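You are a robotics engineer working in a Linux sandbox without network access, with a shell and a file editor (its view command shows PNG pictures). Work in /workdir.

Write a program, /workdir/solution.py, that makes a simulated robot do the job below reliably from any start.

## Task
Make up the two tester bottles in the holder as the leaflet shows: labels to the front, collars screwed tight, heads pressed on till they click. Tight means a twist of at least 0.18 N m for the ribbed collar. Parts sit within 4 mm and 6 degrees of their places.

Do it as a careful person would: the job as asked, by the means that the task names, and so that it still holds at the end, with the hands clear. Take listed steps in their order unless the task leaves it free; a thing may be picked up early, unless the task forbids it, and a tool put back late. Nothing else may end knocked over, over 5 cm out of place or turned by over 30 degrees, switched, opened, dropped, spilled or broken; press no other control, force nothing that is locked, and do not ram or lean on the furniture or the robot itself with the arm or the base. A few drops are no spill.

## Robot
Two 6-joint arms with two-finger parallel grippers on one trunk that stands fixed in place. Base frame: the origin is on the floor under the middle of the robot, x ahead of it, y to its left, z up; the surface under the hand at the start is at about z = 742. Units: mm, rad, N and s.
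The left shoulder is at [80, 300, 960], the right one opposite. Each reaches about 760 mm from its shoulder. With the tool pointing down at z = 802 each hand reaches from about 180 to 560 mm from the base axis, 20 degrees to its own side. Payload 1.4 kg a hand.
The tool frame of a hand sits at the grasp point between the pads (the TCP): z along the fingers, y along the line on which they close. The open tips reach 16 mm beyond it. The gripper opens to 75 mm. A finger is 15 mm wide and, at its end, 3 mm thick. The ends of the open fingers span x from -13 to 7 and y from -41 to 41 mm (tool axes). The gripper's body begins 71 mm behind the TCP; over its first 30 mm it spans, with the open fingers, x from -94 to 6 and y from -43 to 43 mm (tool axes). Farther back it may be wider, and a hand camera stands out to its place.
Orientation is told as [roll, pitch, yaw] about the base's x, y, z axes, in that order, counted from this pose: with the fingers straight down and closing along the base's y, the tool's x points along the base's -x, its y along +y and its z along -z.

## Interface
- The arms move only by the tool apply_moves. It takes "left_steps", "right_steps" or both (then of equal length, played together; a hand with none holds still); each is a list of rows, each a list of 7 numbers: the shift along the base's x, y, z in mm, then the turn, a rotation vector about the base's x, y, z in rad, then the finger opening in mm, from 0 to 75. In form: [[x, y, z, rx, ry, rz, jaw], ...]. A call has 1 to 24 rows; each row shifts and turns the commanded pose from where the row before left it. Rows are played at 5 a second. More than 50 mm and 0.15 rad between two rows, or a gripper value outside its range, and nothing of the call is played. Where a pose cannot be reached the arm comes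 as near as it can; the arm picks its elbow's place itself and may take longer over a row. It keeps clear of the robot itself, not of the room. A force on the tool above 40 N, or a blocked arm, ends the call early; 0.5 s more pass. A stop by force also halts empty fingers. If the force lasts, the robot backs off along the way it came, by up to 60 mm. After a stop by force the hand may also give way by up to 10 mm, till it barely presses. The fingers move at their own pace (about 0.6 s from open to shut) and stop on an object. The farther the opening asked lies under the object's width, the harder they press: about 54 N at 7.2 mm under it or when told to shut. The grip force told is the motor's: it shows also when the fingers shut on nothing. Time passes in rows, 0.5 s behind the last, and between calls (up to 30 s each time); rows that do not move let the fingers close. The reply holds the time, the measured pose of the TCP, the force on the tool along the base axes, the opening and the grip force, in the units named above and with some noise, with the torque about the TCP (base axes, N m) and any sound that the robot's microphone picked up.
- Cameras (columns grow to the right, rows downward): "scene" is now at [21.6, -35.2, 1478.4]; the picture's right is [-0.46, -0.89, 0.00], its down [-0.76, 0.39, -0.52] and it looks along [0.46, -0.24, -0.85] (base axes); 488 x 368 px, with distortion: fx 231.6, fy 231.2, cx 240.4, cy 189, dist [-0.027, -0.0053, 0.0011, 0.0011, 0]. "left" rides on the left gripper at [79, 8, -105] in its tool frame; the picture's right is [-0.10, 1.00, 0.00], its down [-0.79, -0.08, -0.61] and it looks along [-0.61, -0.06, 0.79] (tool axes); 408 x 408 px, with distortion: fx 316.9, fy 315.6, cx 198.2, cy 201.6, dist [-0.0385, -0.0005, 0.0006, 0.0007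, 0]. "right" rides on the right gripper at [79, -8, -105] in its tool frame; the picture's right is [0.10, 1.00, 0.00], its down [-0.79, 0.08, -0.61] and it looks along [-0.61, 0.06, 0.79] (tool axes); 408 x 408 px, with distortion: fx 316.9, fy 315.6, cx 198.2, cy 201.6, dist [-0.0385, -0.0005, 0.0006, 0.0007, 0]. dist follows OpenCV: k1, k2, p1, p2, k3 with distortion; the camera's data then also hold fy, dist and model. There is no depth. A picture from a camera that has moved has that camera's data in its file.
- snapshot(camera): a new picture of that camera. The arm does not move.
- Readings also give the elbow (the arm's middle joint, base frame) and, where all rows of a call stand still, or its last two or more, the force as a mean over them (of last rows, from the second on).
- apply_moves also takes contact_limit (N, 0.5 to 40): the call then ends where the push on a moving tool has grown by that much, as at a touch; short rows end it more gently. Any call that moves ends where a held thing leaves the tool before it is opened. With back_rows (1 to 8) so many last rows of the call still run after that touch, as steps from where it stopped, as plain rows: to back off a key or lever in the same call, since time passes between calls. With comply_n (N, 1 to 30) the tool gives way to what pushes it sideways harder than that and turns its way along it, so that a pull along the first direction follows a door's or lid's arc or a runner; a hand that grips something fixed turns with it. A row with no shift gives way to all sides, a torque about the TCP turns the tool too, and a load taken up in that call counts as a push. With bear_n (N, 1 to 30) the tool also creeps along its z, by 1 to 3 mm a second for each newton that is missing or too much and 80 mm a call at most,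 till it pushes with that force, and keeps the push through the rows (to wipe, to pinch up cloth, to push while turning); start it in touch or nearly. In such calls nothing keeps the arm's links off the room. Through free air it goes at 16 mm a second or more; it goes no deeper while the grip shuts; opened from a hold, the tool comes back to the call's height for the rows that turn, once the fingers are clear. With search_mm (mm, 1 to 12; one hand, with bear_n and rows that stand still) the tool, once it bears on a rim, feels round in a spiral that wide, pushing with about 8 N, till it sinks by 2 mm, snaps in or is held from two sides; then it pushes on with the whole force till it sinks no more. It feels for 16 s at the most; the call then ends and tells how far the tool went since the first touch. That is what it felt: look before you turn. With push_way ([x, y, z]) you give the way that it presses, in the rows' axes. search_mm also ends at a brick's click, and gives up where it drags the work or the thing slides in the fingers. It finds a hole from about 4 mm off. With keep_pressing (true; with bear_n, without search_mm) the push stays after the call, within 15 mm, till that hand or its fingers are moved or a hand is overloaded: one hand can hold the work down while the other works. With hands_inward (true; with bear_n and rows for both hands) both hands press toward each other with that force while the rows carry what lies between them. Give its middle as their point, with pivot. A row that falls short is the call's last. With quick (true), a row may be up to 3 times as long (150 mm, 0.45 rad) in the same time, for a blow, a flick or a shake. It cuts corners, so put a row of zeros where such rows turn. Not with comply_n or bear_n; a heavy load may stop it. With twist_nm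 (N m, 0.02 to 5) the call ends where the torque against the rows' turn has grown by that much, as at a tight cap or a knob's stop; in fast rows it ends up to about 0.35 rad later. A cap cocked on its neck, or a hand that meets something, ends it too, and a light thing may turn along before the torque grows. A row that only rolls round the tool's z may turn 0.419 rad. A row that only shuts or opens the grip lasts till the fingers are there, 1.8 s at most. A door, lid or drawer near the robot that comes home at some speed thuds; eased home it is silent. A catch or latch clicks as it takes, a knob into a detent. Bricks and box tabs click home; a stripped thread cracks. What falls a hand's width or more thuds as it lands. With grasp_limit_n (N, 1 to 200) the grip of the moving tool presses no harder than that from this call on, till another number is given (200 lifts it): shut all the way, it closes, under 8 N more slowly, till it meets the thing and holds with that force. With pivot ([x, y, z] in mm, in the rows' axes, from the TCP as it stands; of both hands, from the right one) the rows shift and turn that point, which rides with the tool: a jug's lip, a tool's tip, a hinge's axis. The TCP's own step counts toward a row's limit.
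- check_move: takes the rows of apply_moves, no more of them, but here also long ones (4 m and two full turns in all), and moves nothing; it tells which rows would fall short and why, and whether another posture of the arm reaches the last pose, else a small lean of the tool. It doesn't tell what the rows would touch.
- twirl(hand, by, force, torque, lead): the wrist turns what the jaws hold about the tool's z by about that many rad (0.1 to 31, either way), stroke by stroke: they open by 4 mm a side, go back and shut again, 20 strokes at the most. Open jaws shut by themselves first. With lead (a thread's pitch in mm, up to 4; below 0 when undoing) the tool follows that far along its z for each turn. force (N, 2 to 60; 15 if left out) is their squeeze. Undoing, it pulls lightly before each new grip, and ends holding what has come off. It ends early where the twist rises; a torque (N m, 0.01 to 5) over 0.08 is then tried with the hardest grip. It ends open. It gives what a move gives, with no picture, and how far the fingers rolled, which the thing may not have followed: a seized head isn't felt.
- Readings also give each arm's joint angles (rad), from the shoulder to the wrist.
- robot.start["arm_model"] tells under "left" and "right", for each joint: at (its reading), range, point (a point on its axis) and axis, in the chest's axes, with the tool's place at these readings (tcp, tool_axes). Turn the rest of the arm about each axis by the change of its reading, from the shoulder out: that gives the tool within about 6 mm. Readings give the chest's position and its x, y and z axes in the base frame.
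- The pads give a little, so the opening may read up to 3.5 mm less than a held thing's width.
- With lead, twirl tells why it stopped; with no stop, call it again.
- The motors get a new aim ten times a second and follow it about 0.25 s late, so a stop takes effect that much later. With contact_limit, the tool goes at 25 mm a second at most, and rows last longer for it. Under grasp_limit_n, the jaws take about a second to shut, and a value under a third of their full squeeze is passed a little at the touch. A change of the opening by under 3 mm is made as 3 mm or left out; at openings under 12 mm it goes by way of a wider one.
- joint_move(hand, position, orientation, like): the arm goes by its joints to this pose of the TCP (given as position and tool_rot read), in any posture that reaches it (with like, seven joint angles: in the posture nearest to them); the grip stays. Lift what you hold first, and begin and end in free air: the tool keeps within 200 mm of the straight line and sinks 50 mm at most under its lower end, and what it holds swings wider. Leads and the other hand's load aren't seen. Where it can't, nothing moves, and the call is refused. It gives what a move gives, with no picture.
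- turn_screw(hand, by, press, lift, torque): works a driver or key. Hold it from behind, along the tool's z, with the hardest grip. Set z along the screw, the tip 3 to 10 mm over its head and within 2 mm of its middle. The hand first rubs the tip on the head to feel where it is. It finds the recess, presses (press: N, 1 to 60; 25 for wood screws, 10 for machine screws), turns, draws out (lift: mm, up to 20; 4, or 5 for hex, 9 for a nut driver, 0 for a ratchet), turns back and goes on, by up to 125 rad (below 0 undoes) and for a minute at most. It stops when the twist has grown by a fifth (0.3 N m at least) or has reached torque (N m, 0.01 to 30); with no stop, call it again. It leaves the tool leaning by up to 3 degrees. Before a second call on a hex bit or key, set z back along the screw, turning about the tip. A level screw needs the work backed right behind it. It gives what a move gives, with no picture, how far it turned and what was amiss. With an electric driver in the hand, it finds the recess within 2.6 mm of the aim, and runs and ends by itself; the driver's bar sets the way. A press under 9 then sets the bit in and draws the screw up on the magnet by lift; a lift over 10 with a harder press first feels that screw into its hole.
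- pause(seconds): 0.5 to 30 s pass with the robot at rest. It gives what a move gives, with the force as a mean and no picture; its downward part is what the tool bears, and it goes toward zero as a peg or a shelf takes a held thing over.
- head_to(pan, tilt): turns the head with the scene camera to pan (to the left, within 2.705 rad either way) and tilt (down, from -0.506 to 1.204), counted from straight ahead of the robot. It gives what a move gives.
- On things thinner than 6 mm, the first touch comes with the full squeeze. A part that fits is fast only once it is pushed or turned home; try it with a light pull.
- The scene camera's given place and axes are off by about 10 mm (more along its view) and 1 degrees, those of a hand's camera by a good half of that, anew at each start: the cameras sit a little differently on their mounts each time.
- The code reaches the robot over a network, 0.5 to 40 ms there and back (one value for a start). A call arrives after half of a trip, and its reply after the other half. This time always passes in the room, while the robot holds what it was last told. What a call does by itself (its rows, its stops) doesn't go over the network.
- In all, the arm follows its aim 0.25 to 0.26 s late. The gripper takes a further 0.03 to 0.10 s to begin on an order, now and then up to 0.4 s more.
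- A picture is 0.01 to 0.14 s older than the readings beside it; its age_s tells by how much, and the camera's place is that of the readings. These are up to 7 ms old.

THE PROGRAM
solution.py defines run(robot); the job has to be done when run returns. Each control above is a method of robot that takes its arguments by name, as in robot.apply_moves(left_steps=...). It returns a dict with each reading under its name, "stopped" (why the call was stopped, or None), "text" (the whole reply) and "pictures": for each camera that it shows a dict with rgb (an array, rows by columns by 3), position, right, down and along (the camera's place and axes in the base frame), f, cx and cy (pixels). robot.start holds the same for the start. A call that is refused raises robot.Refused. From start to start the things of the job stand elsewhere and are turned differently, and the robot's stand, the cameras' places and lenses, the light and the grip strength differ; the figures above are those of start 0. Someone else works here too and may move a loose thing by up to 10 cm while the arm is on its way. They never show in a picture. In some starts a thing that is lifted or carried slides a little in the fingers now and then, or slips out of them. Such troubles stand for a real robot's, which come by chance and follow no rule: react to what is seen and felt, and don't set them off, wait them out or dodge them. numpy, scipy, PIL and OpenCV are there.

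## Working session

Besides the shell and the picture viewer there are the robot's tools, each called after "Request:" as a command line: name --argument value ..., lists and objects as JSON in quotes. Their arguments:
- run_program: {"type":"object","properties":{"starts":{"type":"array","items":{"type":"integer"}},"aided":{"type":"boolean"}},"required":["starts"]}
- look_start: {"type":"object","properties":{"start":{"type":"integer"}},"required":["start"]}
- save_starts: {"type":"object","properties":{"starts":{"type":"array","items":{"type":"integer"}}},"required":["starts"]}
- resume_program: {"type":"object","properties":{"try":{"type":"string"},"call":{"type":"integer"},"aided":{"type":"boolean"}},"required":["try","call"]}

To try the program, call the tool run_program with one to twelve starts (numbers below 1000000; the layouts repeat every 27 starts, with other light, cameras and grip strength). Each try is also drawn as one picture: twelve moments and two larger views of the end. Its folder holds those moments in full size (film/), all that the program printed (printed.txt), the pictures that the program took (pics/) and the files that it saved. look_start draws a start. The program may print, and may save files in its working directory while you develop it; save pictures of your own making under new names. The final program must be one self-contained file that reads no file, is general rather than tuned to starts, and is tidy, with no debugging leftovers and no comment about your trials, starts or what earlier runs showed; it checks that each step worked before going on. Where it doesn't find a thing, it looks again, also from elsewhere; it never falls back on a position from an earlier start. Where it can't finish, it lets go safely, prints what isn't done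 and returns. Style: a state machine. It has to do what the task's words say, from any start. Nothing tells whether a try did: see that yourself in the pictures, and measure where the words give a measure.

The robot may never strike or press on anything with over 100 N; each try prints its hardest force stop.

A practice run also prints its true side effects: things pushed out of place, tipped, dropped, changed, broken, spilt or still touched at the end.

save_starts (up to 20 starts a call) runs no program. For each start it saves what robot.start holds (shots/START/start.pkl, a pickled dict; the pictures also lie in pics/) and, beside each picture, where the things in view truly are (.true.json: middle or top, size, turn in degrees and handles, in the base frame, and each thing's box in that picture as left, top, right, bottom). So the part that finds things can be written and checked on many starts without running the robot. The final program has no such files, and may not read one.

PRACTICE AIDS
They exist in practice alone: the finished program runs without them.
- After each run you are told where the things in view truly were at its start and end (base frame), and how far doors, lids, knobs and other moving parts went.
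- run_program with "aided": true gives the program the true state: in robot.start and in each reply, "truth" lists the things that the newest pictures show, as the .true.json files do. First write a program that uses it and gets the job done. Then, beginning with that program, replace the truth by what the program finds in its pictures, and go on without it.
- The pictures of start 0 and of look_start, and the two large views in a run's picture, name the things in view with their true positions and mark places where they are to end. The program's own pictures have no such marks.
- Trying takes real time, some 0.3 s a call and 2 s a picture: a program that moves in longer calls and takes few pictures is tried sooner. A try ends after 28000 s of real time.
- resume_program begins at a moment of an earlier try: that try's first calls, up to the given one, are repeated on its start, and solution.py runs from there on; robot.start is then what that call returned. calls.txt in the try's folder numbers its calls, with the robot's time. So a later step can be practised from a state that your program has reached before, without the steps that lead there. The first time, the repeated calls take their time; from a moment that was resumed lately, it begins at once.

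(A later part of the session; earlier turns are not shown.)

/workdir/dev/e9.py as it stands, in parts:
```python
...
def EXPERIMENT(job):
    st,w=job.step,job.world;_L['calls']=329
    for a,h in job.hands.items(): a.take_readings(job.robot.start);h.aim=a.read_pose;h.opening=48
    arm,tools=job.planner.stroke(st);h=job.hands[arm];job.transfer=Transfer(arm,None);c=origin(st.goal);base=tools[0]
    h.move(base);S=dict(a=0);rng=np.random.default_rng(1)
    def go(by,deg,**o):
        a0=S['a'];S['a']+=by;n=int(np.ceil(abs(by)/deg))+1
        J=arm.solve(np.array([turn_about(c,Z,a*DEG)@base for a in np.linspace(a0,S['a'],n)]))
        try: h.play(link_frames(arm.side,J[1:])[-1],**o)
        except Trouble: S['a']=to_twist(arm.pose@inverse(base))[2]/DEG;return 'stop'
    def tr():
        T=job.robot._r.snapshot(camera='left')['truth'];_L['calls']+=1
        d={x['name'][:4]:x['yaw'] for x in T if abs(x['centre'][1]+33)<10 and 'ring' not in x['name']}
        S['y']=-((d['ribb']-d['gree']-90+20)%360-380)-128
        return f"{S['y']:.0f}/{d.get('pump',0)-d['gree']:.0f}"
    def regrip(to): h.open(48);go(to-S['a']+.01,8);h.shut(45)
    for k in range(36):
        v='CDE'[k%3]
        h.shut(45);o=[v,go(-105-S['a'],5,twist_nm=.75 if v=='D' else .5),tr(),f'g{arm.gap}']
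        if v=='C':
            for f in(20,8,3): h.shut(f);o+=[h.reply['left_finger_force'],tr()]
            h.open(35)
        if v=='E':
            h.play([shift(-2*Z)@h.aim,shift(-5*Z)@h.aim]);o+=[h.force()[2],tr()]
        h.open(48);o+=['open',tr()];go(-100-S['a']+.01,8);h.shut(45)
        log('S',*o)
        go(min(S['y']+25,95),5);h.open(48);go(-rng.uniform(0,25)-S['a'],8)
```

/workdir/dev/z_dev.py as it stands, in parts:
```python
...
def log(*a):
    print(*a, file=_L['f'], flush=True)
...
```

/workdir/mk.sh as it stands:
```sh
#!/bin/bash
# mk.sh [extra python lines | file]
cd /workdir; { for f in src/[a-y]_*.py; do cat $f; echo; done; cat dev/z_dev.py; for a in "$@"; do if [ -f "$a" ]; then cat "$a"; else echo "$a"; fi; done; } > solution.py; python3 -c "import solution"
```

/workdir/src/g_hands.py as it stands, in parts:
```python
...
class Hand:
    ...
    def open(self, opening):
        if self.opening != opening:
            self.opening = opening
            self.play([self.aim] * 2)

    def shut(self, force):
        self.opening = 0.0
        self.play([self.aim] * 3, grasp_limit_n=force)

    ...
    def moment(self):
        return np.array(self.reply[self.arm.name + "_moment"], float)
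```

```bash
cd /workdir && python3 - <<'E'
s=open('/workdir/dev/e9.py').read()
s=s[:s.index('    for k in range(36)')]+'''    for k in range(48):
        v=(.2,.3,.2,.3,.2,.5)[k%6] if k<12 else (.2,.3,.2)[k%3]
        h.shut(45);o=[v,go(-105-S['a'],5,twist_nm=v),tr()]
        h.open(48);go(-100-S['a']+.01,8);o+=['open',tr()];h.shut(45)
        if k<12:
            for i in range(7): go(1.5,9);o.append(h.moment()[2])
            o+=[tr(),arm.gap]
        log('S',*o)
        go(min(S['y']+25,85),5);h.open(48);go(-rng.uniform(0,35)-S['a'],8)
'''
open('/workdir/dev/e9.py','w').write(s)
E
./mk.sh dev/e9.py
```

```text
(no output)
```

Request:
resume_program --try "015_start3" --call 329 --aided true

```text
start 3: the program ran to its end; ended at 1157 s after 577 calls; force stops 0; side effects: none; picture: runs/020_start3/film.png
truly, at the start (base frame, mm): green bottle middle [513.0, 99.0, 837.0], turned -90.0 degrees; green neck ring middle [457.0, 159.0, 763.0], turned 156.0 degrees; pump middle [523.0, -308.0, 862.0], turned -90.0 degrees; pink bottle middle [513.0, 199.0, 837.0], turned -90.0 degrees; pink neck ring middle [415.0, 93.0, 763.0], turned -1.0 degrees; ribbed collar middle [435.0, -264.0, 767.0], turned -90.0 degrees; pump head middle [422.0, -366.0, 768.0], turned -90.0 degrees; ribbed collar middle [435.0, -316.0, 767.0], turned -90.0 degrees; pump head middle [421.0, -416.0, 768.0], turned -90.0 degrees; pump board middle [475.0, -343.0, 833.0], turned -90.0 degrees; bottle board middle [473.0, 149.0, 753.0], turned -90.0 degrees; bottle holder middle [443.0, -83.0, 775.0], turned -89.0 degrees; orange towel middle [667.0, 377.0, 775.0], its own corners [[717.0, 260.0, 750.0], [622.0, 385.0, 752.0], [707.0, 418.0, 786.0], [704.0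, 301.0, 791.0]], 17% lying open; teal t-shirt middle [704.0, -541.0, 777.0], its own corners (two of the hem, then the upper outer ends) [[768.0, -558.0, 750.0], [737.0, -471.0, 750.0], [706.0, -445.0, 750.0], [750.0, -622.0, 750.0]], the middle of its top edge [604.0, -523.0, 751.0], 20% lying open; tester leaflet middle [751.0, -16.0, 881.0], turned -90.0 degrees
truly, at the end (base frame, mm): green bottle middle [447.0, -34.0, 841.0], turned -87.0 degrees; green neck ring middle [447.0, -35.0, 895.0], turned 106.0 degrees; pump middle [447.0, -34.0, 866.0], turned 38.0 degrees; pink bottle middle [449.0, -133.0, 841.0], turned -88.0 degrees; pink neck ring middle [448.0, -132.0, 895.0], turned -30.0 degrees; pump middle [448.0, -132.0, 866.0], turned -59.0 degrees; ribbed collar middle [435.0, -264.0, 767.0], turned -90.0 degrees; pump head middle [422.0, -366.0, 768.0], turned -90.0 degrees; ribbed collar middle [447.0, -34.0, 916.0], turned -102.0 degrees; pump head middle [421.0, -416.0, 768.0], turned -90.0 degrees; bottle holder middle [443.0, -83.0, 775.0], turned -89.0 degrees; bottle board middle [473.0, 149.0, 753.0], turned -90.0 degrees; tester leaflet middle [751.0, -16.0, 881.0], turned -90.0 degrees; pump board middle [475.0, -343.0, 833.0], turned -90.0 degrees
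```

```bash
cd /workdir && d=$(ls -d runs/* | tail -1); echo $d; grep -E "^(S|Trace)" $d/log.txt | sed -E 's/ +/ /g' | cut -c1-760 | sort -s -k2,2; grep -iE "sound|crack|click|hear|leant" $d/log.txt | cut -c1-300
```

```text
runs/020_start3
S 0.2 stop 10/36 open 9/36 -0.05 -0.03 -0.09 -0.11 -0.1 -0.07 -0.05 2/36 30.8
S 0.2 stop 10/37 open 10/37 0.0 -0.04 -0.16 -0.06 -0.19 -0.11 -0.1 4/37 30.9
S 0.2 stop 9/39 open 9/39 -0.03 -0.04 -0.1 -0.07 -0.09 -0.07 -0.09 -6/46 30.1
S 0.2 stop 11/46 open 11/46 -0.04 -0.16 -0.26 -0.2 -0.19 -0.16 -0.09 3/47 30.9
S 0.2 stop 11/47 open 10/47 -0.04 -0.08 -0.26 -0.13 -0.12 -0.12 -0.13 3/48 30.9
S 0.2 stop 11/48 open 11/48 -0.03 -0.01 -0.19 -0.07 -0.09 -0.17 -0.08 4/48 31.0
S 0.2 stop 10/62 open 10/62
S 0.2 stop 12/62 open 12/62
S 0.2 stop 11/62 open 11/62
S 0.2 stop 10/61 open 4/64
S 0.2 stop 11/65 open 11/65
S 0.2 stop 10/65 open 11/65
S 0.2 stop 10/66 open 10/66
S 0.2 stop 12/67 open 12/67
S 0.2 stop 10/66 open 10/66
S 0.2 stop 10/68 open 9/69
S 0.2 stop 12/69 open 11/69
S 0.2 stop 13/67 open -1/74
S 0.2 stop 9/73 open 9/73
S 0.2 stop 10/80 open 10/80
S 0.2 stop 13/80 open 5/84
S 0.2 stop 12/97 open -5/103
S 0.2 stop 11/102 open 11/102
S 0.2 stop 10/103 open 4/106
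S 0.2 stop 11/107 open 11/107
S 0.2 stop 10/106 open -4/115
S 0.2 stop 9/115 open 9/115
S 0.2 stop 13/115 open 13/115
S 0.2 stop 11/125 open 11/125
S 0.2 stop 12/125 open 13/124
S 0.3 stop 13/36 open 7/36 -0.05 -0.06 -0.05 -0.06 -0.08 -0.04 -0.07 0/36 30.8
S 0.3 stop 15/37 open -13/40 -0.02 -0.07 -0.06 -0.06 -0.06 -0.09 -0.05 -21/40 30.9
S 0.3 stop 12/47 open 12/47 0.03 -0.05 -0.14 -0.27 -0.24 -0.24 -0.15 7/47 31.0
S 0.3 stop 13/48 open 13/48 -0.05 -0.09 -0.14 -0.14 -0.18 -0.1 -0.16 6/49 31.0
S 0.3 stop 15/63 open 15/63
S 0.3 stop 13/62 open 13/62
S 0.3 stop 13/65 open 13/65
S 0.3 stop 14/67 open 14/66
S 0.3 stop 15/68 open 15/68
S 0.3 stop 16/69 open 17/69
S 0.3 stop 15/78 open 9/81
S 0.3 stop 12/84 open -3/97
S 0.3 stop 12/103 open 13/103
S 0.3 stop 16/107 open 16/107
S 0.3 stop 14/115 open 14/115
S 0.3 stop 13/124 open 13/125
S 0.5 stop 18/46 open 18/46 -0.03 -0.02 -0.16 -0.28 -0.31 -0.22 -0.22 9/46 31.0
S 0.5 stop 21/49 open -5/62 0.01 -0.06 -0.09 -0.07 -0.06 -0.07 -0.08 -13/62 30.4
```

```bash
cd /workdir && wc -l src/*.py dev/z_dev.py && cat mk.sh && cat src/a_geometry.py src/b_shapes.py
```

```text
  181 src/a_geometry.py
  254 src/b_shapes.py
  142 src/c_vision.py
  356 src/d_world.py
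  116 src/e_finder.py
  243 src/f_planner.py
  114 src/g_hands.py
   60 src/h_eyes.py
  241 src/j_job.py
   97 dev/z_dev.py
 1804 total
#!/bin/bash
# mk.sh [extra python lines | file]
cd /workdir; { for f in src/[a-y]_*.py; do cat $f; echo; done; cat dev/z_dev.py; for a in "$@"; do if [ -f "$a" ]; then cat "$a"; else echo "$a"; fi; done; } > solution.py; python3 -c "import solution"
"""Makes up the two tester bottles: bottles, neck rings, pumps, collars, heads.

The arms' readings are some millimetres and degrees off, so one Kalman filter (World) holds the
errors of both arms and all cameras together with the pose of every thing. Each picture updates
it by matching the edges of the things' known shapes. Planner finds grips and free paths in that
world, and Job is the state machine that works through the leaflet and checks every step.
Units: mm, rad, N. Poses are 4 x 4 matrices, twists are (turn, shift).
"""
import collections
import functools
import itertools
from dataclasses import dataclass
from enum import Enum, auto

import cv2
import numpy as np
from scipy.sparse.csgraph import dijkstra
from scipy.spatial import ConvexHull
from scipy.spatial.transform import Rotation

# ------------------------------------------------------------------------------------ geometry

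DEG = np.pi / 180
X, Y, Z = np.eye(3)


def unit(v):
    return v / (np.linalg.norm(v, axis=-1, keepdims=True) + 1e-12)


def wrap(angle):
    return (angle + np.pi) % (2 * np.pi) - np.pi


def angle_between(a, b):
    return np.arccos(np.clip(np.sum(unit(a) * unit(b), -1), -1, 1))


def pose(axes=np.eye(3), at=(0, 0, 0)):
    result = np.zeros(np.broadcast_shapes(np.shape(axes)[:-2], np.shape(at)[:-1]) + (4, 4))
    result[..., :3, :3], result[..., :3, 3], result[..., 3, 3] = axes, at, 1
    return result


def shift(by):
    return pose(at=by)


def turn(axis, angle):
    """Pose, or poses for many angles, turned about a unit axis through the origin."""
    k, angle = np.cross(np.eye(3), axis), np.asarray(angle, float)[..., None, None]
    return pose(np.eye(3) + np.sin(angle) * k + (1 - np.cos(angle)) * (k @ k))


def turn_about(point, axis, angle):
    return shift(point) @ turn(axis, angle) @ shift(-point)


def origin(T):
    return T[..., :3, 3]


def z_axis(T):
    return T[..., :3, 2]


def heading(T):
    return np.arctan2(T[..., 1, 0], T[..., 0, 0])


def tilt(T):
    return angle_between(z_axis(T), Z)


def inverse(T):
    axes = np.swapaxes(T[..., :3, :3], -1, -2)
    return pose(axes, -(axes @ T[..., :3, 3:])[..., 0])


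def carry(T, points):
    """The points of frame T, or of many frames, in the outer frame."""
    points = np.asarray(points, float)
    at = origin(T) if points.ndim == 1 else origin(T)[..., None, :]
    return points @ np.swapaxes(T[..., :3, :3], -1, -2) + at


def from_twist(twist):
    return pose(Rotation.from_rotvec(twist[..., :3]).as_matrix(), twist[..., 3:])


def to_twist(T):
    return np.concatenate([Rotation.from_matrix(T[..., :3, :3]).as_rotvec(), origin(T)], -1)


def step_between(start, end):
    """Turn and shift from one pose to another, both along the outer axes."""
    return np.concatenate([to_twist(end @ inverse(start))[..., :3], origin(end) - origin(start)], -1)


def stepped(start, step):
    return pose((from_twist(step) @ start)[..., :3, :3], origin(start) + step[..., 3:])


def aligned(T, direction, about=None):
    """T, turned the shortest way about a point so that its z runs along the direction."""
    axis = unit(np.cross(z_axis(T), direction) + 1e-9 * T[:3, 0])
    return turn_about(origin(T) if about is None else about, axis, angle_between(z_axis(T), direction)) @ T


def adjoint(T):
    """Maps a small twist in frame T to the twist about the outer origin."""
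    axes = T[:3, :3]
    return np.block([[axes, np.zeros((3, 3))], [np.cross(origin(T), axes.T).T, axes]])


def spread(degrees, mm):
    """Standard deviations of a twist."""
    return np.concatenate([np.ones(3) * degrees * DEG, np.ones(3) * mm])


# ---------------------------------------------------------------------------------- kinematics

POINTING_DOWN = pose(np.diag([-1.0, 1.0, -1.0]))
SHOULDER_AXIS, SHOULDER_OFFSET = np.array([60.0, 300.0, 960.0]), 20.0
UPPER_ARM, FOREARM, FOREARM_CRANK, WRIST_LINK = 264.0, 252.2, 0.2402, 74.0
WRIST_IN_TOOL = np.array([-44.4, 0.0, -166.2])
JOINT_LOW = np.array([-2.583, -1.536, 0.5, -1.536, 0.035, -2.059])
JOINT_HIGH = np.array([3.019, 2.059, 3.054, 1.536, 3.107, 2.059])
LINK_KG = np.array([1.4, 1.0, 0.45, 0.4, 0.7])


def leaning(azimuth, lean):
    """Tool orientation whose fingers lean from straight down toward an azimuth."""
    return turn(Z, azimuth) @ turn(Y, -np.asarray(lean)) @ POINTING_DOWN


def link_frames(side, joints):
    """Frames of shoulder axis, upper arm, forearm, wrist link, wrist and tool; side is +1 for left."""
    q = np.moveaxis(joints, -1, 0)
    column = shift(SHOULDER_AXIS * [1, side, 1]) @ turn(Z, -side * q[0])
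    upper = column @ shift(SHOULDER_OFFSET * X) @ turn(Y, q[1])
    fore = upper @ shift(UPPER_ARM * Z) @ turn(Y, q[2] - FOREARM_CRANK)
    link = fore @ shift(FOREARM * Z) @ turn(Y, q[3] + FOREARM_CRANK)
    wrist = link @ shift(WRIST_LINK * Z) @ turn(X, -side * (q[4] - np.pi / 2))
    return column, upper, fore, link, wrist, wrist @ turn(Z, -side * q[5]) @ shift(-WRIST_IN_TOOL)


def joints_for(side, tool):
    """Joint angles for tool poses; out of reach, the elbow comes out beyond its limit."""
    wrist = carry(tool, WRIST_IN_TOOL) - SHOULDER_AXIS * [1, side, 1]
    azimuth = np.arctan2(wrist[..., 1], wrist[..., 0])
    in_plane = turn(Z, -azimuth) @ tool
    pitch = np.arctan2(in_plane[..., 0, 2], in_plane[..., 2, 2]) % (2 * np.pi)
    swing = np.arcsin(np.clip(in_plane[..., 1, 2], -1, 1))
    out = np.hypot(wrist[..., 0], wrist[..., 1]) - SHOULDER_OFFSET - WRIST_LINK * np.sin(pitch)
    up = wrist[..., 2] - WRIST_LINK * np.cos(pitch)
    cosine = np.clip((out ** 2 + up ** 2 - UPPER_ARM ** 2 - FOREARM ** 2) / (2 * UPPER_ARM * FOREARM), -1, 1)
    bend = np.arccos(cosine)
    shoulder = np.arctan2(out, up) - np.arctan2(FOREARM * np.sin(bend), UPPER_ARM + FOREARM * cosine)
    elbow = bend + FOREARM_CRANK
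    roll = heading(turn(X, swing) @ turn(Y, -pitch) @ in_plane)
    return np.stack([-side * azimuth, shoulder, elbow, pitch - shoulder - elbow,
                     np.pi / 2 + side * swing, -side * roll], -1)


def joint_room(joints):
    return np.minimum(joints - JOINT_LOW, JOINT_HIGH - joints).min(-1)


def gravity_torques(side, joints):
    """Rough torque of the arm's own weight on each joint, in N m."""
    _, upper, fore, link, wrist, _ = link_frames(side, joints)
    masses = np.stack([carry(upper, UPPER_ARM / 2 * Z), carry(fore, FOREARM / 2 * Z), origin(link),
                       origin(wrist), carry(wrist, 85 * Z)], -2)
    torques = np.zeros(np.shape(joints))
    for joint, frame, axis in ((1, upper, Y), (2, fore, Y), (3, link, Y), (4, wrist, -side * X)):
        lever = LINK_KG[joint - 1:] @ (masses[..., joint - 1:, :] - origin(frame)[..., None, :])
        torques[..., joint] = np.sum(np.cross(lever, -9.81e-3 * Z) * (frame[..., :3, :3] @ axis), -1)
    return torques


# -------------------------------------------------------------------------------------- shapes

# Tone of each paint against the wooden top, and its spread: log brightness, green, warmth.
PAINTS = {
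    "other": ((0.5, -0.04, -0.17), (0.55, 0.08, 0.12)),
    "wood": ((0.0, 0.0, 0.0), (0.13, 0.02, 0.03)),
    "board": ((-0.25, -0.06, -0.25), (0.18, 0.02, 0.04)),
    "plate": ((0.15, -0.05, -0.22), (0.2, 0.02, 0.05)),
    "pocket": ((-0.27, -0.05, -0.23), (0.25, 0.02, 0.05)),
    "yellow": ((-0.03, 0.25, 0.22), (0.2, 0.09, 0.11)),
    "green": ((-0.25, 0.47, -0.32), (0.27, 0.13, 0.08)),
    "pink": ((0.03, -0.46, 0.01), (0.27, 0.12, 0.06)),
    "white": ((0.5, -0.05, -0.18), (0.28, 0.025, 0.04)),
    "label": ((0.55, -0.04, -0.16), (0.28, 0.06, 0.05)),
    "band": ((-0.2, -0.04, -0.2), (0.3, 0.12, 0.07)),
    "black": ((-0.7, -0.05, -0.18), (0.3, 0.025, 0.05)),
}
PAINT = {name: index for index, name in enumerate(PAINTS)}
PAINT_TONE, PAINT_SPREAD = np.moveaxis(np.array(list(PAINTS.values())), 1, 0)
SKYLIGHT = 0.55
CORNERS = np.array(list(itertools.product((-1, 1), repeat=3)), float)


def ray_span(planes, eye, rays):
    """Where rays enter and leave a convex body, and through which planes."""
    rate = rays @ planes[:, :3].T + 1e-12
    reach = -(planes[:, :3] @ eye + planes[:, 3]) / rate
    enter, leave = np.where(rate < 0, reach, -np.inf), np.where(rate > 0, reach, np.inf)
    return enter.max(1), leave.min(1), enter.argmax(1), leave.argmin(1)


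@dataclass
class Solid:
    """A convex body, perhaps with a convex bore. An edge row is point, tangent, rounding, length."""
    paint: str
    corners: np.ndarray
    planes: np.ndarray
    edges: np.ndarray
    bore: np.ndarray = None

    def placed(self, T):
        def moved(planes):
            return None if planes is None else planes @ inverse(T)
        edges = np.hstack([carry(T, self.edges[:, :3]), self.edges[:, 3:6] @ T[:3, :3].T, self.edges[:, 6:]])
        return Solid(self.paint, carry(T, self.corners), moved(self.planes), edges, moved(self.bore))

    def distance(self, points):
        outside = (points @ self.planes[:, :3].T + self.planes[:, 3]).max(-1)
        if self.bore is None:
            return outside
        return np.maximum(outside, -(points @ self.bore[:, :3].T + self.bore[:, 3]).max(-1))

    def hit(self, eye, rays, shrink):
        """Distance along each ray to the body, made thinner by shrink, and the normal there."""
        thinner = np.array([0, 0, 0, shrink])
        enter, leave, face, _ = ray_span(self.planes + thinner, eye, rays)
        normal = self.planes[face, :3]
        if self.bore is not None:
            bore_enter, bore_leave, _, wall = ray_span(self.bore - thinner, eye, rays)
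            inside = (bore_enter <= enter) & (enter < bore_leave)
            enter = np.where(inside, bore_leave, enter)
            normal = np.where(inside[:, None], -self.bore[wall, :3], normal)
        return np.where((0 < enter) & (enter < leave), enter, np.inf), normal


def bounding_planes(corners, normals, rounding=0.0):
    return np.column_stack([normals, -(corners @ normals.T).max(0) - rounding])


def compass(count):
    angles = np.arange(count) * 2 * np.pi / count
    return np.column_stack([np.cos(angles), np.sin(angles), np.zeros(count)])


def straight_edge(start, end, radii=(0.0, 0.0)):
    """Edge rows along a sharp edge, or along both outlines of a rod."""
    start, end = np.asarray(start, float), np.asarray(end, float)
    length = np.linalg.norm(end - start)
    count = int(np.clip(length / 1.2, 1, 50))
    part = (np.arange(count) + 0.5) / count
    rows = np.column_stack([start + np.outer(part, end - start), np.tile(unit(end - start), (count, 1)),
                            np.interp(part, (0, 1), radii), np.full(count, length / count)])
    return np.vstack([rows, rows * [1, 1, 1, 1, 1, 1, -1, 1]]) if any(radii) else rows


def round_edge(radius, height):
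    count = int(5 * radius)
    out = compass(count)
    return np.column_stack([radius * out + height * Z, np.cross(Z, out), np.zeros(count),
                            np.full(count, 2 * np.pi * radius / count)])


def box_edges(corners):
    return [straight_edge(a, b) for a, b in itertools.combinations(corners, 2)
            if np.count_nonzero(a - b) == 1 and np.linalg.norm(a - b) > 1]


def block(paint, centre, size, wall=None):
    """A box; with a wall, it is open at top and bottom."""
    corners = centre + CORNERS * np.array(size) / 2
    edges, bore = box_edges(corners), None
    if wall:
        inner = corners - CORNERS * [wall, wall, 0]
        edges, bore = edges + box_edges(inner), bounding_planes(inner, compass(4))
    return Solid(paint, corners, bounding_planes(corners, np.vstack([np.eye(3), -np.eye(3)])), np.vstack(edges), bore)


def sticker(paint, centre, size):
    """A flat patch; one of its sizes is zero."""
    solid = block(paint, centre, np.maximum(size, 0.3))
    solid.edges = np.vstack(box_edges(np.unique(centre + CORNERS * size / 2, axis=0)))
    return solid


def barrel(paint, bottom, top, radius, top_radius=None, bore=None, rims=(True, True)):
    """A cylinder, cone or tube about the z axis."""
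    top_radius = top_radius or radius
    out = compass(24)
    corners = np.vstack([radius * out + bottom * Z, top_radius * out + top * Z])
    normals = np.vstack([unit(out + Z * (radius - top_radius) / (top - bottom)), Z, -Z])
    edges = [straight_edge(bottom * Z, top * Z, (radius, top_radius))]
    edges += itertools.compress([round_edge(radius, bottom), round_edge(top_radius, top)], rims)
    if bore:
        edges += [round_edge(bore, bottom), round_edge(bore, top)]
    return Solid(paint, corners, bounding_planes(corners, normals), np.vstack(edges),
                 bounding_planes(bore * out, out) if bore else None)


def pipe(paint, start, end, radius, rims):
    start, end = np.array(start, float), np.array(end, float)
    return barrel(paint, 0, np.linalg.norm(end - start), radius, rims=rims).placed(aligned(shift(start), end - start))


def hull(paint, corners, outline=()):
    edges = [straight_edge(a, b) for a, b in zip(outline, outline[1:])]
    planes = np.unique(ConvexHull(corners).equations.round(5), axis=0)
    return Solid(paint, np.array(corners, float), planes, np.vstack(edges + [np.zeros((0, 8))]))


def beads(start, end, radius, end_radius=None):
    """A row of balls (centre, radius), which stand in for a moving body when room is checked."""
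    ends = np.array([[*start, radius], [*end, end_radius or radius]], float)
    return np.linspace(*ends, int(np.linalg.norm(ends[1, :3] - ends[0, :3]) / max(ends[:, 3].mean(), 5)) + 2)


class Shape:
    """Some solids, the first of which has the paint that the thing is best told by."""

    def __init__(self, solids, balls=()):
        self.solids, self.paint = solids, PAINT[solids[0].paint]
        self.balls = np.vstack([np.zeros((0, 4)), *balls])
        self.edges = np.vstack([solid.edges for solid in solids])
        self.corners = np.vstack([solid.corners for solid in solids])
        self.box = bounding_planes(self.corners, np.vstack([np.eye(3), -np.eye(3)]))
        self.middle = (self.corners.min(0) + self.corners.max(0)) / 2
        self.round = np.isclose(*np.ptp(self.corners, axis=0)[:2])

    def distance(self, points, matters=np.inf):
        """Lower bound of the points' distances, worked out in detail where it is under matters."""
        result = (np.abs(points - self.middle) + self.box[:3, 3] + self.middle).max(-1)
        near = result < matters
        if near.any():
            result[near] = np.min([solid.distance(points[near]) for solid in self.solids], 0)
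        return result


# Every thing has its origin in the middle of its foot; its front faces along -x.
PLATE_TOP, POCKET_TOP, POCKET_X, POCKET_Y = 12.0, 52.0, 5.0, 50.0
BOARD_TOP, RACK_TOP, RACK_X, RACK_HOLE_Y = 8.0, 168.0, 48.3, 35.0
SHOULDER_TOP, NECK_TOP = 130.0, 160.0
FLANGE, STEM_STEP, STEM_TOP = 148.0, 176.0, 186.0

HOLDER = Shape([sticker("yellow", (-39.5, 0, PLATE_TOP + 0.1), (21.6, 120.3, 0)),
                block("plate", (0, 0, 5.8), (99.7, 219, 11.6)),
                *(block("pocket", (POCKET_X, y, 32), (54, 72, 40), wall=5.65) for y in (POCKET_Y, -POCKET_Y))])
BOTTLE_BOARD = Shape([block("board", (0, 0, 4), (160, 190, BOARD_TOP))])
RACK_BOARD = Shape([block("board", (0, 0, 4), (160, 210, BOARD_TOP))])
RACK = Shape([block("board", (RACK_X, 0, RACK_TOP - 1.5), (36, 150, 3.5)),
              *(block("board", (RACK_X, y, 86.5), (35.2, 5.7, 157)) for y in (72.1, -72.1))])
PUMP_BOARD = Shape(RACK_BOARD.solids + RACK.solids)
PUMP = Shape([barrel("white", 0, 106, 2.55, rims=(True, False)), barrel("white", 106, 116, 2.55, 6.9, rims=()),
              barrel("white", 116, FLANGE, 6.9, rims=()), barrel("white", FLANGE, 150, 11.6),
              barrel("white", 150, STEM_STEP, 5.9), barrel("white", STEM_STEP, 184.5, 4.3, rims=()),
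              barrel("white", 184.5, STEM_TOP, 4.3, 3, rims=(False, True))],
             [beads(2 * Z, 110 * Z, 3), beads(118 * Z, 180 * Z, 7), [(0, 0, 149, 10)]])
COLLAR = Shape([barrel("white", 0, 18, 16, bore=13, rims=(True, False)),
                barrel("white", 18, 20, 16, bore=6.3, rims=(False, True))],
               [beads(11 * out + 5 * Z, 11 * out + 15 * Z, 5) for out in compass(8)])
HEAD = Shape([barrel("black", 0, 11, 8.3, rims=(True, False)), barrel("black", 11, 21, 12, rims=(True, False)),
              barrel("black", 21, 22, 12, 11.2, rims=(False, True)),
              pipe("black", (-11.5, 0, 16.5), (-30.5, 0, 16.5), 3.5, ()),
              pipe("black", (-30, 0, 16.6), (-36.3, 0, 12.6), 3.4, (False, True))],
             [[(0, 0, 8, 8), (0, 0, 13, 12)], beads((-14, 0, 16.5), (-35, 0, 14), 4)])


def bottle_body(paint, wide=9.9, narrow=3.7):
    """A box with widely rounded sides and shoulder, and a narrowly rounded foot."""
    posts = np.array([(1, 1, 0), (-1, 1, 0), (-1, -1, 0), (1, -1, 0)]) * (19 - wide, 28 - wide, 0)
    top, foot = posts + (SHOULDER_TOP - wide) * Z, posts + narrow * Z
    normals = unit(np.vstack([compass(24), *(compass(16) + up * Z for up in (-1, 0.5, 1.5)), Z, -Z]))
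    foot_rim = (foot[:, None] + (wide - narrow) * compass(48)).reshape(-1, 3)
    planes = np.minimum(bounding_planes(top, normals, wide), bounding_planes(foot_rim, normals, narrow))
    edges = []
    for i, out in enumerate((wide - narrow) * compass(4)):
        edges += [straight_edge(foot[i], top[i], (wide, wide)), straight_edge(top[i - 1], top[i], (wide, wide)),
                  straight_edge(foot[i - 1] + out, foot[i] + out, (narrow, narrow))]
    return Solid(paint, (CORNERS + Z) * (19, 28, SHOULDER_TOP / 2), planes, np.vstack(edges))


def bottle_shape(paint):
    return Shape([bottle_body(paint), barrel(paint, SHOULDER_TOP - 0.1, NECK_TOP, 11.8, bore=8.5),
                  sticker("label", (-19.3, 0, 77.7), (0, 38, 54.8)), sticker("band", (-19.3, 0, 110.7), (0, 38, 11.1))],
                 [beads((x, y, 10), (x, y, 120), 10) for x in (-9, 9) for y in (-18, 0, 18)]
                 + [beads(135 * Z, 148 * Z, 12)])


def ring_shape(paint):
    return Shape([barrel(paint, 0.15, 11.85, 18.35, bore=13.4)], [[(*(14 * out + 6 * Z), 5) for out in compass(12)]])


# The robot's own parts: a finger (at zero opening) and the palm in the tool's frame, then the links.
FINGER_OUTLINE = np.array([(6.4, 24.16, -52.4), (6, 7.53, -11.81), (5.94, 2.65, 15.72), (4.69, 0.25, 16.34),
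                           (-7.51, -0.33, 13.21), (-52.4, 2.21, -37.57)])
FINGER_WAIST = [(6, 7.53, -11.81), (6, 1.1, -11.81), (-29.6, 0.92, -11.81), (-29.6, 4.5, -11.81)]
FINGER_ROOT = [(6.4, 24.16, -52.4), (6, 2.5, -52.4), (-66, 3, -52.4), (-66, 20, -52.4)]


def finger_shape(side):
    mirror = np.array([1, side, 1])
    tip = np.vstack([FINGER_OUTLINE[2:5], [(-7.5, 2.4, 13.2)], FINGER_WAIST]) * mirror
    balls = np.vstack([beads((4, 1.5, 14), (2.5, 4, -12), 2, 3.5), beads((-6, 1.5, 12), (-26, 3, -12), 2, 3),
                       beads((-1, 1.5, 14), (-12, 4, -12), 2, 3.5), beads((2, 5, -17), (-4, 13, -56), 4, 11),
                       beads((-15, 5, -17), (-30, 13, -56), 4, 11), beads((-30, 4, -17), (-58, 13, -56), 4, 11),
                       beads((-72, 13, -63), (-90, 13, -66), 11)])
    return Shape([hull("black", tip, FINGER_OUTLINE * mirror),
                  hull("black", np.vstack([FINGER_WAIST, FINGER_ROOT]) * mirror),
                  hull("black", ((-46, 13.5, -62) + CORNERS * (52.5, 11, 10)) * mirror)], [balls * [1, side, 1, 1]])


FINGERS = {side: finger_shape(side) for side in (1, -1)}
PALM = Shape([block("black", (-44, 0, -76), (101, 88, 30)), pipe("black", (-44, 0, -195), (-44, 0, -90), 30, ())],
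             [beads((x, -30, -77), (x, 30, -77), 16) for x in (-8, -32, -56, -80)]
             + [beads((-44, 0, -110), (-44, 0, -180), 33), [(-80, 0, -100, 18)]])
HAND_CAMERA = Shape([block("black", (88, 0, -124), (36, 46, 50)), pipe("black", (-16, 0, -124), (85, 0, -130), 12, ())],
                    [beads((86, 0, -114), (90, 0, -134), 22), beads((-10, 0, -124), (70, 0, -130), 13)])
LINKS = [Shape([pipe("other", start - radius * unit(end - start), end + radius * unit(end - start), radius, ())
                for start, end, radius in rods], [beads(*rod) for rod in rods])
         for rods in ([(0 * Z, UPPER_ARM * Z, 50)], [(0 * Z, FOREARM * Z, 45)],
                      [(0 * Z, WRIST_LINK * Z, 40), (-59 * X + 40 * Z, -59 * X + WRIST_LINK * Z, 39)])]
SHOULDER_POST = Shape([barrel("other", -260, 150, 60)])
TABLE = Shape([block("wood", (500, 0, -50), (1400, 2400, 100))])
BACKDROP = Shape([block("other", (445, 0, 300), (400, 2400, 600))])
```

```bash
cd /workdir && cat src/j_job.py src/h_eyes.py
```

```text
# ------------------------------------------------------------------------------------------ job

BOTTLE_HOLD = Hold(height=147, width=23.4, force=25, pad=(-2, 0, 4))
RING_HOLD = Hold(height=10.5, width=36.5, force=12, pad=(0, 0, 9))
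PUMP_HOLD = Hold(height=166, width=11.4, force=20, pad=(-1, 0, 6))
COLLAR_HOLD = Hold(height=13, width=32, force=20, pad=(-1, 0, 7))
HEAD_HOLD = Hold(height=16, width=24, force=30, pad=(-1, 0, 6), azimuths=(-20, -10, 0, 10, 20, 160, 170, 180, 190, 200))
PUMP_SEAT = NECK_TOP - FLANGE
THREAD_LENGTH, THREAD_PITCH = 6.0, 3.0
TIGHT, TIGHTENING_GRIP = 0.5, 45


def leaflet(world):
    """The steps in the leaflet's order, the green bottle's part before the pink one's."""
    steps = [Step(bottle, BOTTLE_HOLD, world.holder, shift((POCKET_X, y, PLATE_TOP)), POCKET_TOP - PLATE_TOP)
             for bottle, y in zip(world.bottles, (POCKET_Y, -POCKET_Y))]
    for parts, hold, seat, top, proud in ((world.rings, RING_HOLD, SHOULDER_TOP, NECK_TOP, 0),
                                          (world.pumps, PUMP_HOLD, PUMP_SEAT, NECK_TOP, 0),
                                          (world.collars, COLLAR_HOLD, NECK_TOP - 15, PUMP_SEAT + STEM_TOP, THREAD_LENGTH),
                                          (world.heads, HEAD_HOLD, PUMP_SEAT + STEM_STEP, PUMP_SEAT + STEM_TOP, 3)):
        steps += [Step(part, hold, bottle, shift(seat * Z), top - seat, proud) for part, bottle in zip(parts, world.bottles)]
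    return steps


class State(Enum):
    SURVEY = auto()
    INSPECT = auto()
    CHOOSE = auto()
    PICK = auto()
    SET_ASIDE = auto()
    ALIGN = auto()
    INSERT = auto()
    RELEASE = auto()
    TIGHTEN = auto()
    PRESS = auto()
    DONE = auto()


class Job:
    def __init__(self, robot):
        self.robot, self.world = robot, World(robot.start)
        self.planner = Planner(self.world)
        self.hands = {arm: Hand(robot, self.planner, arm) for arm in self.world.arms.values()}
        self.eyes = Eyes(robot, self.planner, self.hands)
        self.steps = leaflet(self.world)
        self.step = self.transfer = None
        self.state = State.SURVEY

    @property
    def hand(self):
        return self.hands[self.transfer.arm]

    @property
    def helper(self):
        return self.hands[self.world.other(self.transfer.arm)]

    def run(self):
        while self.state is not State.DONE:
            self.advance()

    def advance(self):
        self.state = getattr(self, self.state.name.lower())()

    def survey(self):
        """Clears the view and finds the large things with the head's camera."""
        world = self.world
        for arm, hand in self.hands.items():
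            hand.tuck()
            self.eyes.set_camera(arm)
        wanted = [world.holder, world.pump_board, *world.bottles, world.bottle_board]
        for aim in ((450, 0, 0), (450, 200, 0), (450, -200, 0)):
            self.eyes.turn_head(aim)
            self.eyes.look("scene")
            for thing in wanted:
                if not thing.known:
                    self.eyes.find(thing, origin(world.holder.pose) if world.holder.known else np.array(aim), 480)
            if all(thing.known for thing in wanted):
                for bottle in world.bottles:
                    self.eyes.find(bottle, origin(bottle.pose), 50)
                return State.INSPECT
        raise Trouble("not found: " + ", ".join(thing.name for thing in wanted if not thing.known))

    def inspect(self):
        """Looks at the work with each hand, which finds the small parts and the arm's own errors."""
        world = self.world
        for arm, board, parts in ((world.arms["left"], world.bottle_board, world.rings),
                                  (world.arms["right"], world.pump_board, world.collars + world.heads)):
            middle = carry(world.holder.pose, 30 * Z)
            self.eyes.go_and_look(arm, middle, distance=400, behind=[world.holder])
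            for aside in (-25 * DEG, 25 * DEG):
                spot = carry(board.pose, 40 * Z)
                self.eyes.go_and_look(arm, spot, arm.bearing(spot) + aside, 300)
                for part in parts:
                    if not part.known:
                        self.eyes.find(part, spot, 220)
            if board is world.pump_board:
                for pump, y in zip(world.pumps, (RACK_HOLE_Y, -RACK_HOLE_Y)):
                    hole = board.pose @ shift((RACK_X, y, RACK_TOP))
                    world.put(pump, hole @ shift(-FLANGE * Z), spread((1, 1, 0), (1.5, 1.5, 0.3)), beside=board, frame=hole)
                self.eyes.go_and_look(arm, carry(board.pose, (RACK_X, 0, RACK_TOP)), distance=260, dip=20 * DEG, behind=[board])
            for aside in (-30 * DEG, 30 * DEG):
                self.eyes.go_and_look(arm, middle, arm.bearing(middle) + aside, 240, behind=[world.holder])
            self.hands[arm].park()
        return State.CHOOSE

    def choose(self):
        self.step = next((step for step in self.steps if not step.done), None)
        if self.step and self.step.placed:
            return State.TIGHTEN if self.step.part in self.world.collars else State.PRESS
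        return State.PICK if self.step else State.DONE

    def pick(self):
        world, part, hold = self.world, self.step.part, self.step.hold
        self.transfer = self.planner.transfer(self.step)
        hand, arm, grip = self.hand, self.transfer.arm, self.transfer.grip
        self.helper.park()
        hand.travel(backed_off(part.pose @ grip))
        hand.open(hold.opening)
        world.loosen(part, spread((0, 0, 3), (2, 2, 0)))
        if not self.eyes.look(arm.name)[part].good:
            raise Trouble(f"the {part.name} is not where it was")
        hand.move(backed_off(part.pose @ grip, 18))
        self.eyes.look(arm.name)
        hand.settle(part.pose @ grip, 0.8)
        self.eyes.look(arm.name)
        lift = self.planner.lift_height(part)
        hand.shut(hold.force)
        self.take_up()
        hand.move(shift(lift * Z) @ arm.pose)
        self.eyes.look(arm.name)
        return State.ALIGN if self.transfer.stop is None else State.SET_ASIDE

    def take_up(self):
        """Enters the part as held: the fingers have brought its axis into their middle plane."""
        part, arm = self.step.part, self.transfer.arm
        across, pinch = arm.pose[:3, 1], carry(part.pose, self.step.hold.height * Z)
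        centred = aligned(part.pose, z_axis(part.pose) - across * (across @ z_axis(part.pose)), pinch)
        centred = shift(across * (across @ (origin(arm.pose) - pinch))) @ centred
        self.world.put(part, centred, spread(3, (1.5, 0.7, 1.5)), beside=arm, hand=arm, frame=arm.pose)

    def tool_for(self, goal):
        """The tool pose that brings the held part to a goal; a round part keeps its heading."""
        part = self.step.part
        if part.shape.round:
            goal = pose(aligned(part.pose, z_axis(goal))[:3, :3], origin(goal))
        return goal @ inverse(part.local)

    def set_aside(self):
        part, stop, hand = self.step.part, self.transfer.stop, self.hand
        hand.travel(shift(30 * Z) @ stop @ inverse(part.local))
        self.eyes.look(hand.arm.name)
        hand.move(self.tool_for(shift(6 * Z) @ stop))
        hand.move(self.tool_for(stop), 3)
        self.let_go()
        self.world.set_down(part, stop, 3)
        hand.move(backed_off(hand.arm.pose))
        self.eyes.look(hand.arm.name)
        return State.CHOOSE

    def let_go(self):
        part, hand = self.step.part, self.hand
        self.world.put(part, part.pose, spread(2, 2), beside=part, frame=hand.arm.pose)
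        hand.open(self.step.hold.opening)

    def watch(self):
        part, tool = self.step.part, self.hand.arm.pose
        self.world.loosen(part, spread(0.7, 0.4), tool)
        return [self.eyes.track(part, hand.arm.name, spread((2, 6, 2), (3, 1, 3)), tool) for hand in (self.hand, self.helper)]

    def align(self):
        step, hand, arm = self.step, self.hand, self.transfer.arm
        part, rise = step.part, step.entry + self.planner.HOVER
        tools = step.goal @ turn(Z, np.arange(0, 360, 5) * DEG if part.shape.round else np.zeros(1)) @ inverse(part.local)
        stack = self.world.stack_on(step.base)
        cost = self.planner.handling_cost(arm, tools, rise, step.hold.opening, stack + [part])
        hand.travel(shift(rise * Z) @ tools[cost.argmin()])
        mouth = carry(step.goal, np.outer(step.entry + np.array([-10, 0, 15]), Z))
        facing = np.arctan2(-arm.pose[0, 1], arm.pose[1, 1])
        self.eyes.go_and_look(self.helper.arm, mouth, facing + arm.side * 85 * DEG, 220, 20 * DEG, stack + [part])
        self.watch()
        for _ in range(3):
            hand.settle(self.tool_for(step.goal @ shift((step.entry + 4) * Z)), 0.7)
            self.watch()
            if np.linalg.norm(origin(inverse(step.goal) @ part.pose)[:2]) < 1:
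                break
        return State.INSERT

    def insert(self):
        step, hand = self.step, self.hand
        for height in (step.entry - 4, (step.entry + step.proud) / 2, step.proud + 0.5):
            hand.move(self.tool_for(step.goal @ shift(height * Z)), 5)
            self.watch()
            if hand.lag() > 4:
                raise Trouble("blocked")
        return State.RELEASE

    def release(self):
        step = self.step
        self.let_go()
        self.hand.move(backed_off(self.hand.arm.pose))
        self.world.put(step.part, pose(aligned(step.part.pose, z_axis(step.goal))[:3, :3], carry(step.goal, step.proud * Z)),
                       spread((0.3, 0.3, 3), (1.5, 1.5, 0.3)), beside=step.base)
        for hand in (self.hand, self.helper):
            self.eyes.look(hand.arm.name)
        step.placed, step.done = True, not step.proud
        return State.CHOOSE

    def tighten(self):
        """Screws the collar down, stroke by stroke, until the twist rises."""
        step, world = self.step, self.world
        arm, tools = self.planner.stroke(step)
        grips, sunk = inverse(step.goal) @ tools, 0.0
        self.transfer = Transfer(arm, grips[0])
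        hand, swept = self.hand, np.abs(np.unwrap(heading(tools)) - heading(tools[0]))
        self.helper.park()
        hand.travel(backed_off(shift(step.proud * Z) @ tools[0]))
        hand.open(step.hold.opening)
        self.eyes.look(arm.name)
        hand.move(shift(step.proud * Z) @ step.goal @ grips[0])
        self.eyes.look(arm.name)
        while sunk < 2.5 * THREAD_LENGTH:
            heights = np.maximum(step.proud - sunk - swept / (2 * np.pi) * THREAD_PITCH, 0)
            tools = shift(heights[:, None] * Z) @ step.goal @ grips
            if sunk:
                hand.follow(arm.solve(tools[::-1]), 45)
            hand.shut(TIGHTENING_GRIP)
            tight = hand.twist(shift(-0.7 * Z) @ tools, TIGHT)
            hand.open(step.hold.opening)
            if tight:
                break
            sunk += swept[-1] / (2 * np.pi) * THREAD_PITCH
        hand.move(backed_off(arm.pose))
        world.jostle(world.stack_on(step.base), spread((0.1, 0.1, 2), (1.5, 1.5, 0)), step.base.pose)
        world.put(step.part, step.goal, spread((0.3, 0.3, 0), (0.4, 0.4, 2)), beside=step.base)
        self.eyes.look(arm.name)
        step.done = True
        return State.CHOOSE


def run(robot):
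    Job(robot).run()
# -------------------------------------------------------------------------------------- looking

class Eyes:
    """Takes pictures, keeps the world up to date with them, and searches for what is missing."""

    def __init__(self, robot, planner, hands):
        self.robot, self.planner, self.world, self.hands = robot, planner, planner.world, hands
        self.picture = None

    def snapshot(self, camera):
        self.picture = Picture(camera, self.robot.snapshot(camera=camera)["pictures"][camera])
        arm = self.world.arms.get(camera)
        if arm:
            arm.move_to(self.picture.read_pose @ inverse(arm.read_mount))
        return self.picture

    def look(self, camera):
        """Updates all known things from a new picture and tells how each matched."""
        known = [thing for thing in self.world.things if thing.known and thing is not self.world.table]
        return collections.defaultdict(Match, self.world.observe(self.snapshot(camera), known))

    def track(self, thing, camera, slack, frame):
        """Looks at a thing that may have shifted by the slack; tells how it matched."""
        world = self.world
        match = self.look(camera)[thing]
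        if match.due >= 10 and match.share < 0.85:
            memory = world.remember()
            world.loosen(thing, slack, frame)
            shifted = world.observe(self.picture, [thing])[thing]
            if shifted.good and shifted.share > match.share + 0.04:
                return shifted
            world.recall(memory)
        return match

    def find(self, thing, near, radius):
        """Looks for a thing in the latest picture."""
        return Finder(self.world, self.picture).find(thing, near, radius)

    def turn_head(self, point):
        self.robot.head_to(pan=float(np.arctan2(point[1], point[0])), tilt=1.0)

    def go_and_look(self, arm, points, azimuth=None, distance=280, dip=45 * DEG, behind=()):
        """Brings a hand's camera to see some points; gives the matches, or None if there is no such view."""
        hand, points = self.hands[arm], np.atleast_2d(points)
        azimuth = arm.bearing(points.mean(0)) if azimuth is None else azimuth
        tool = self.planner.viewpoint(arm, points, azimuth, distance, hand.margin() + 10, dip, behind)
        if tool is None:
            return None
        hand.travel(tool)
        hand.open(75)
        return self.look(arm.name)

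    def set_camera(self, arm):
        """Finds how a hand's camera sits on its mount from the outline of the fingers."""
        good = False
        for opening in (35, 75):
            self.hands[arm].open(opening)
            good |= self.world.observe(self.snapshot(arm.name), [arm])[arm].good
        return good
```

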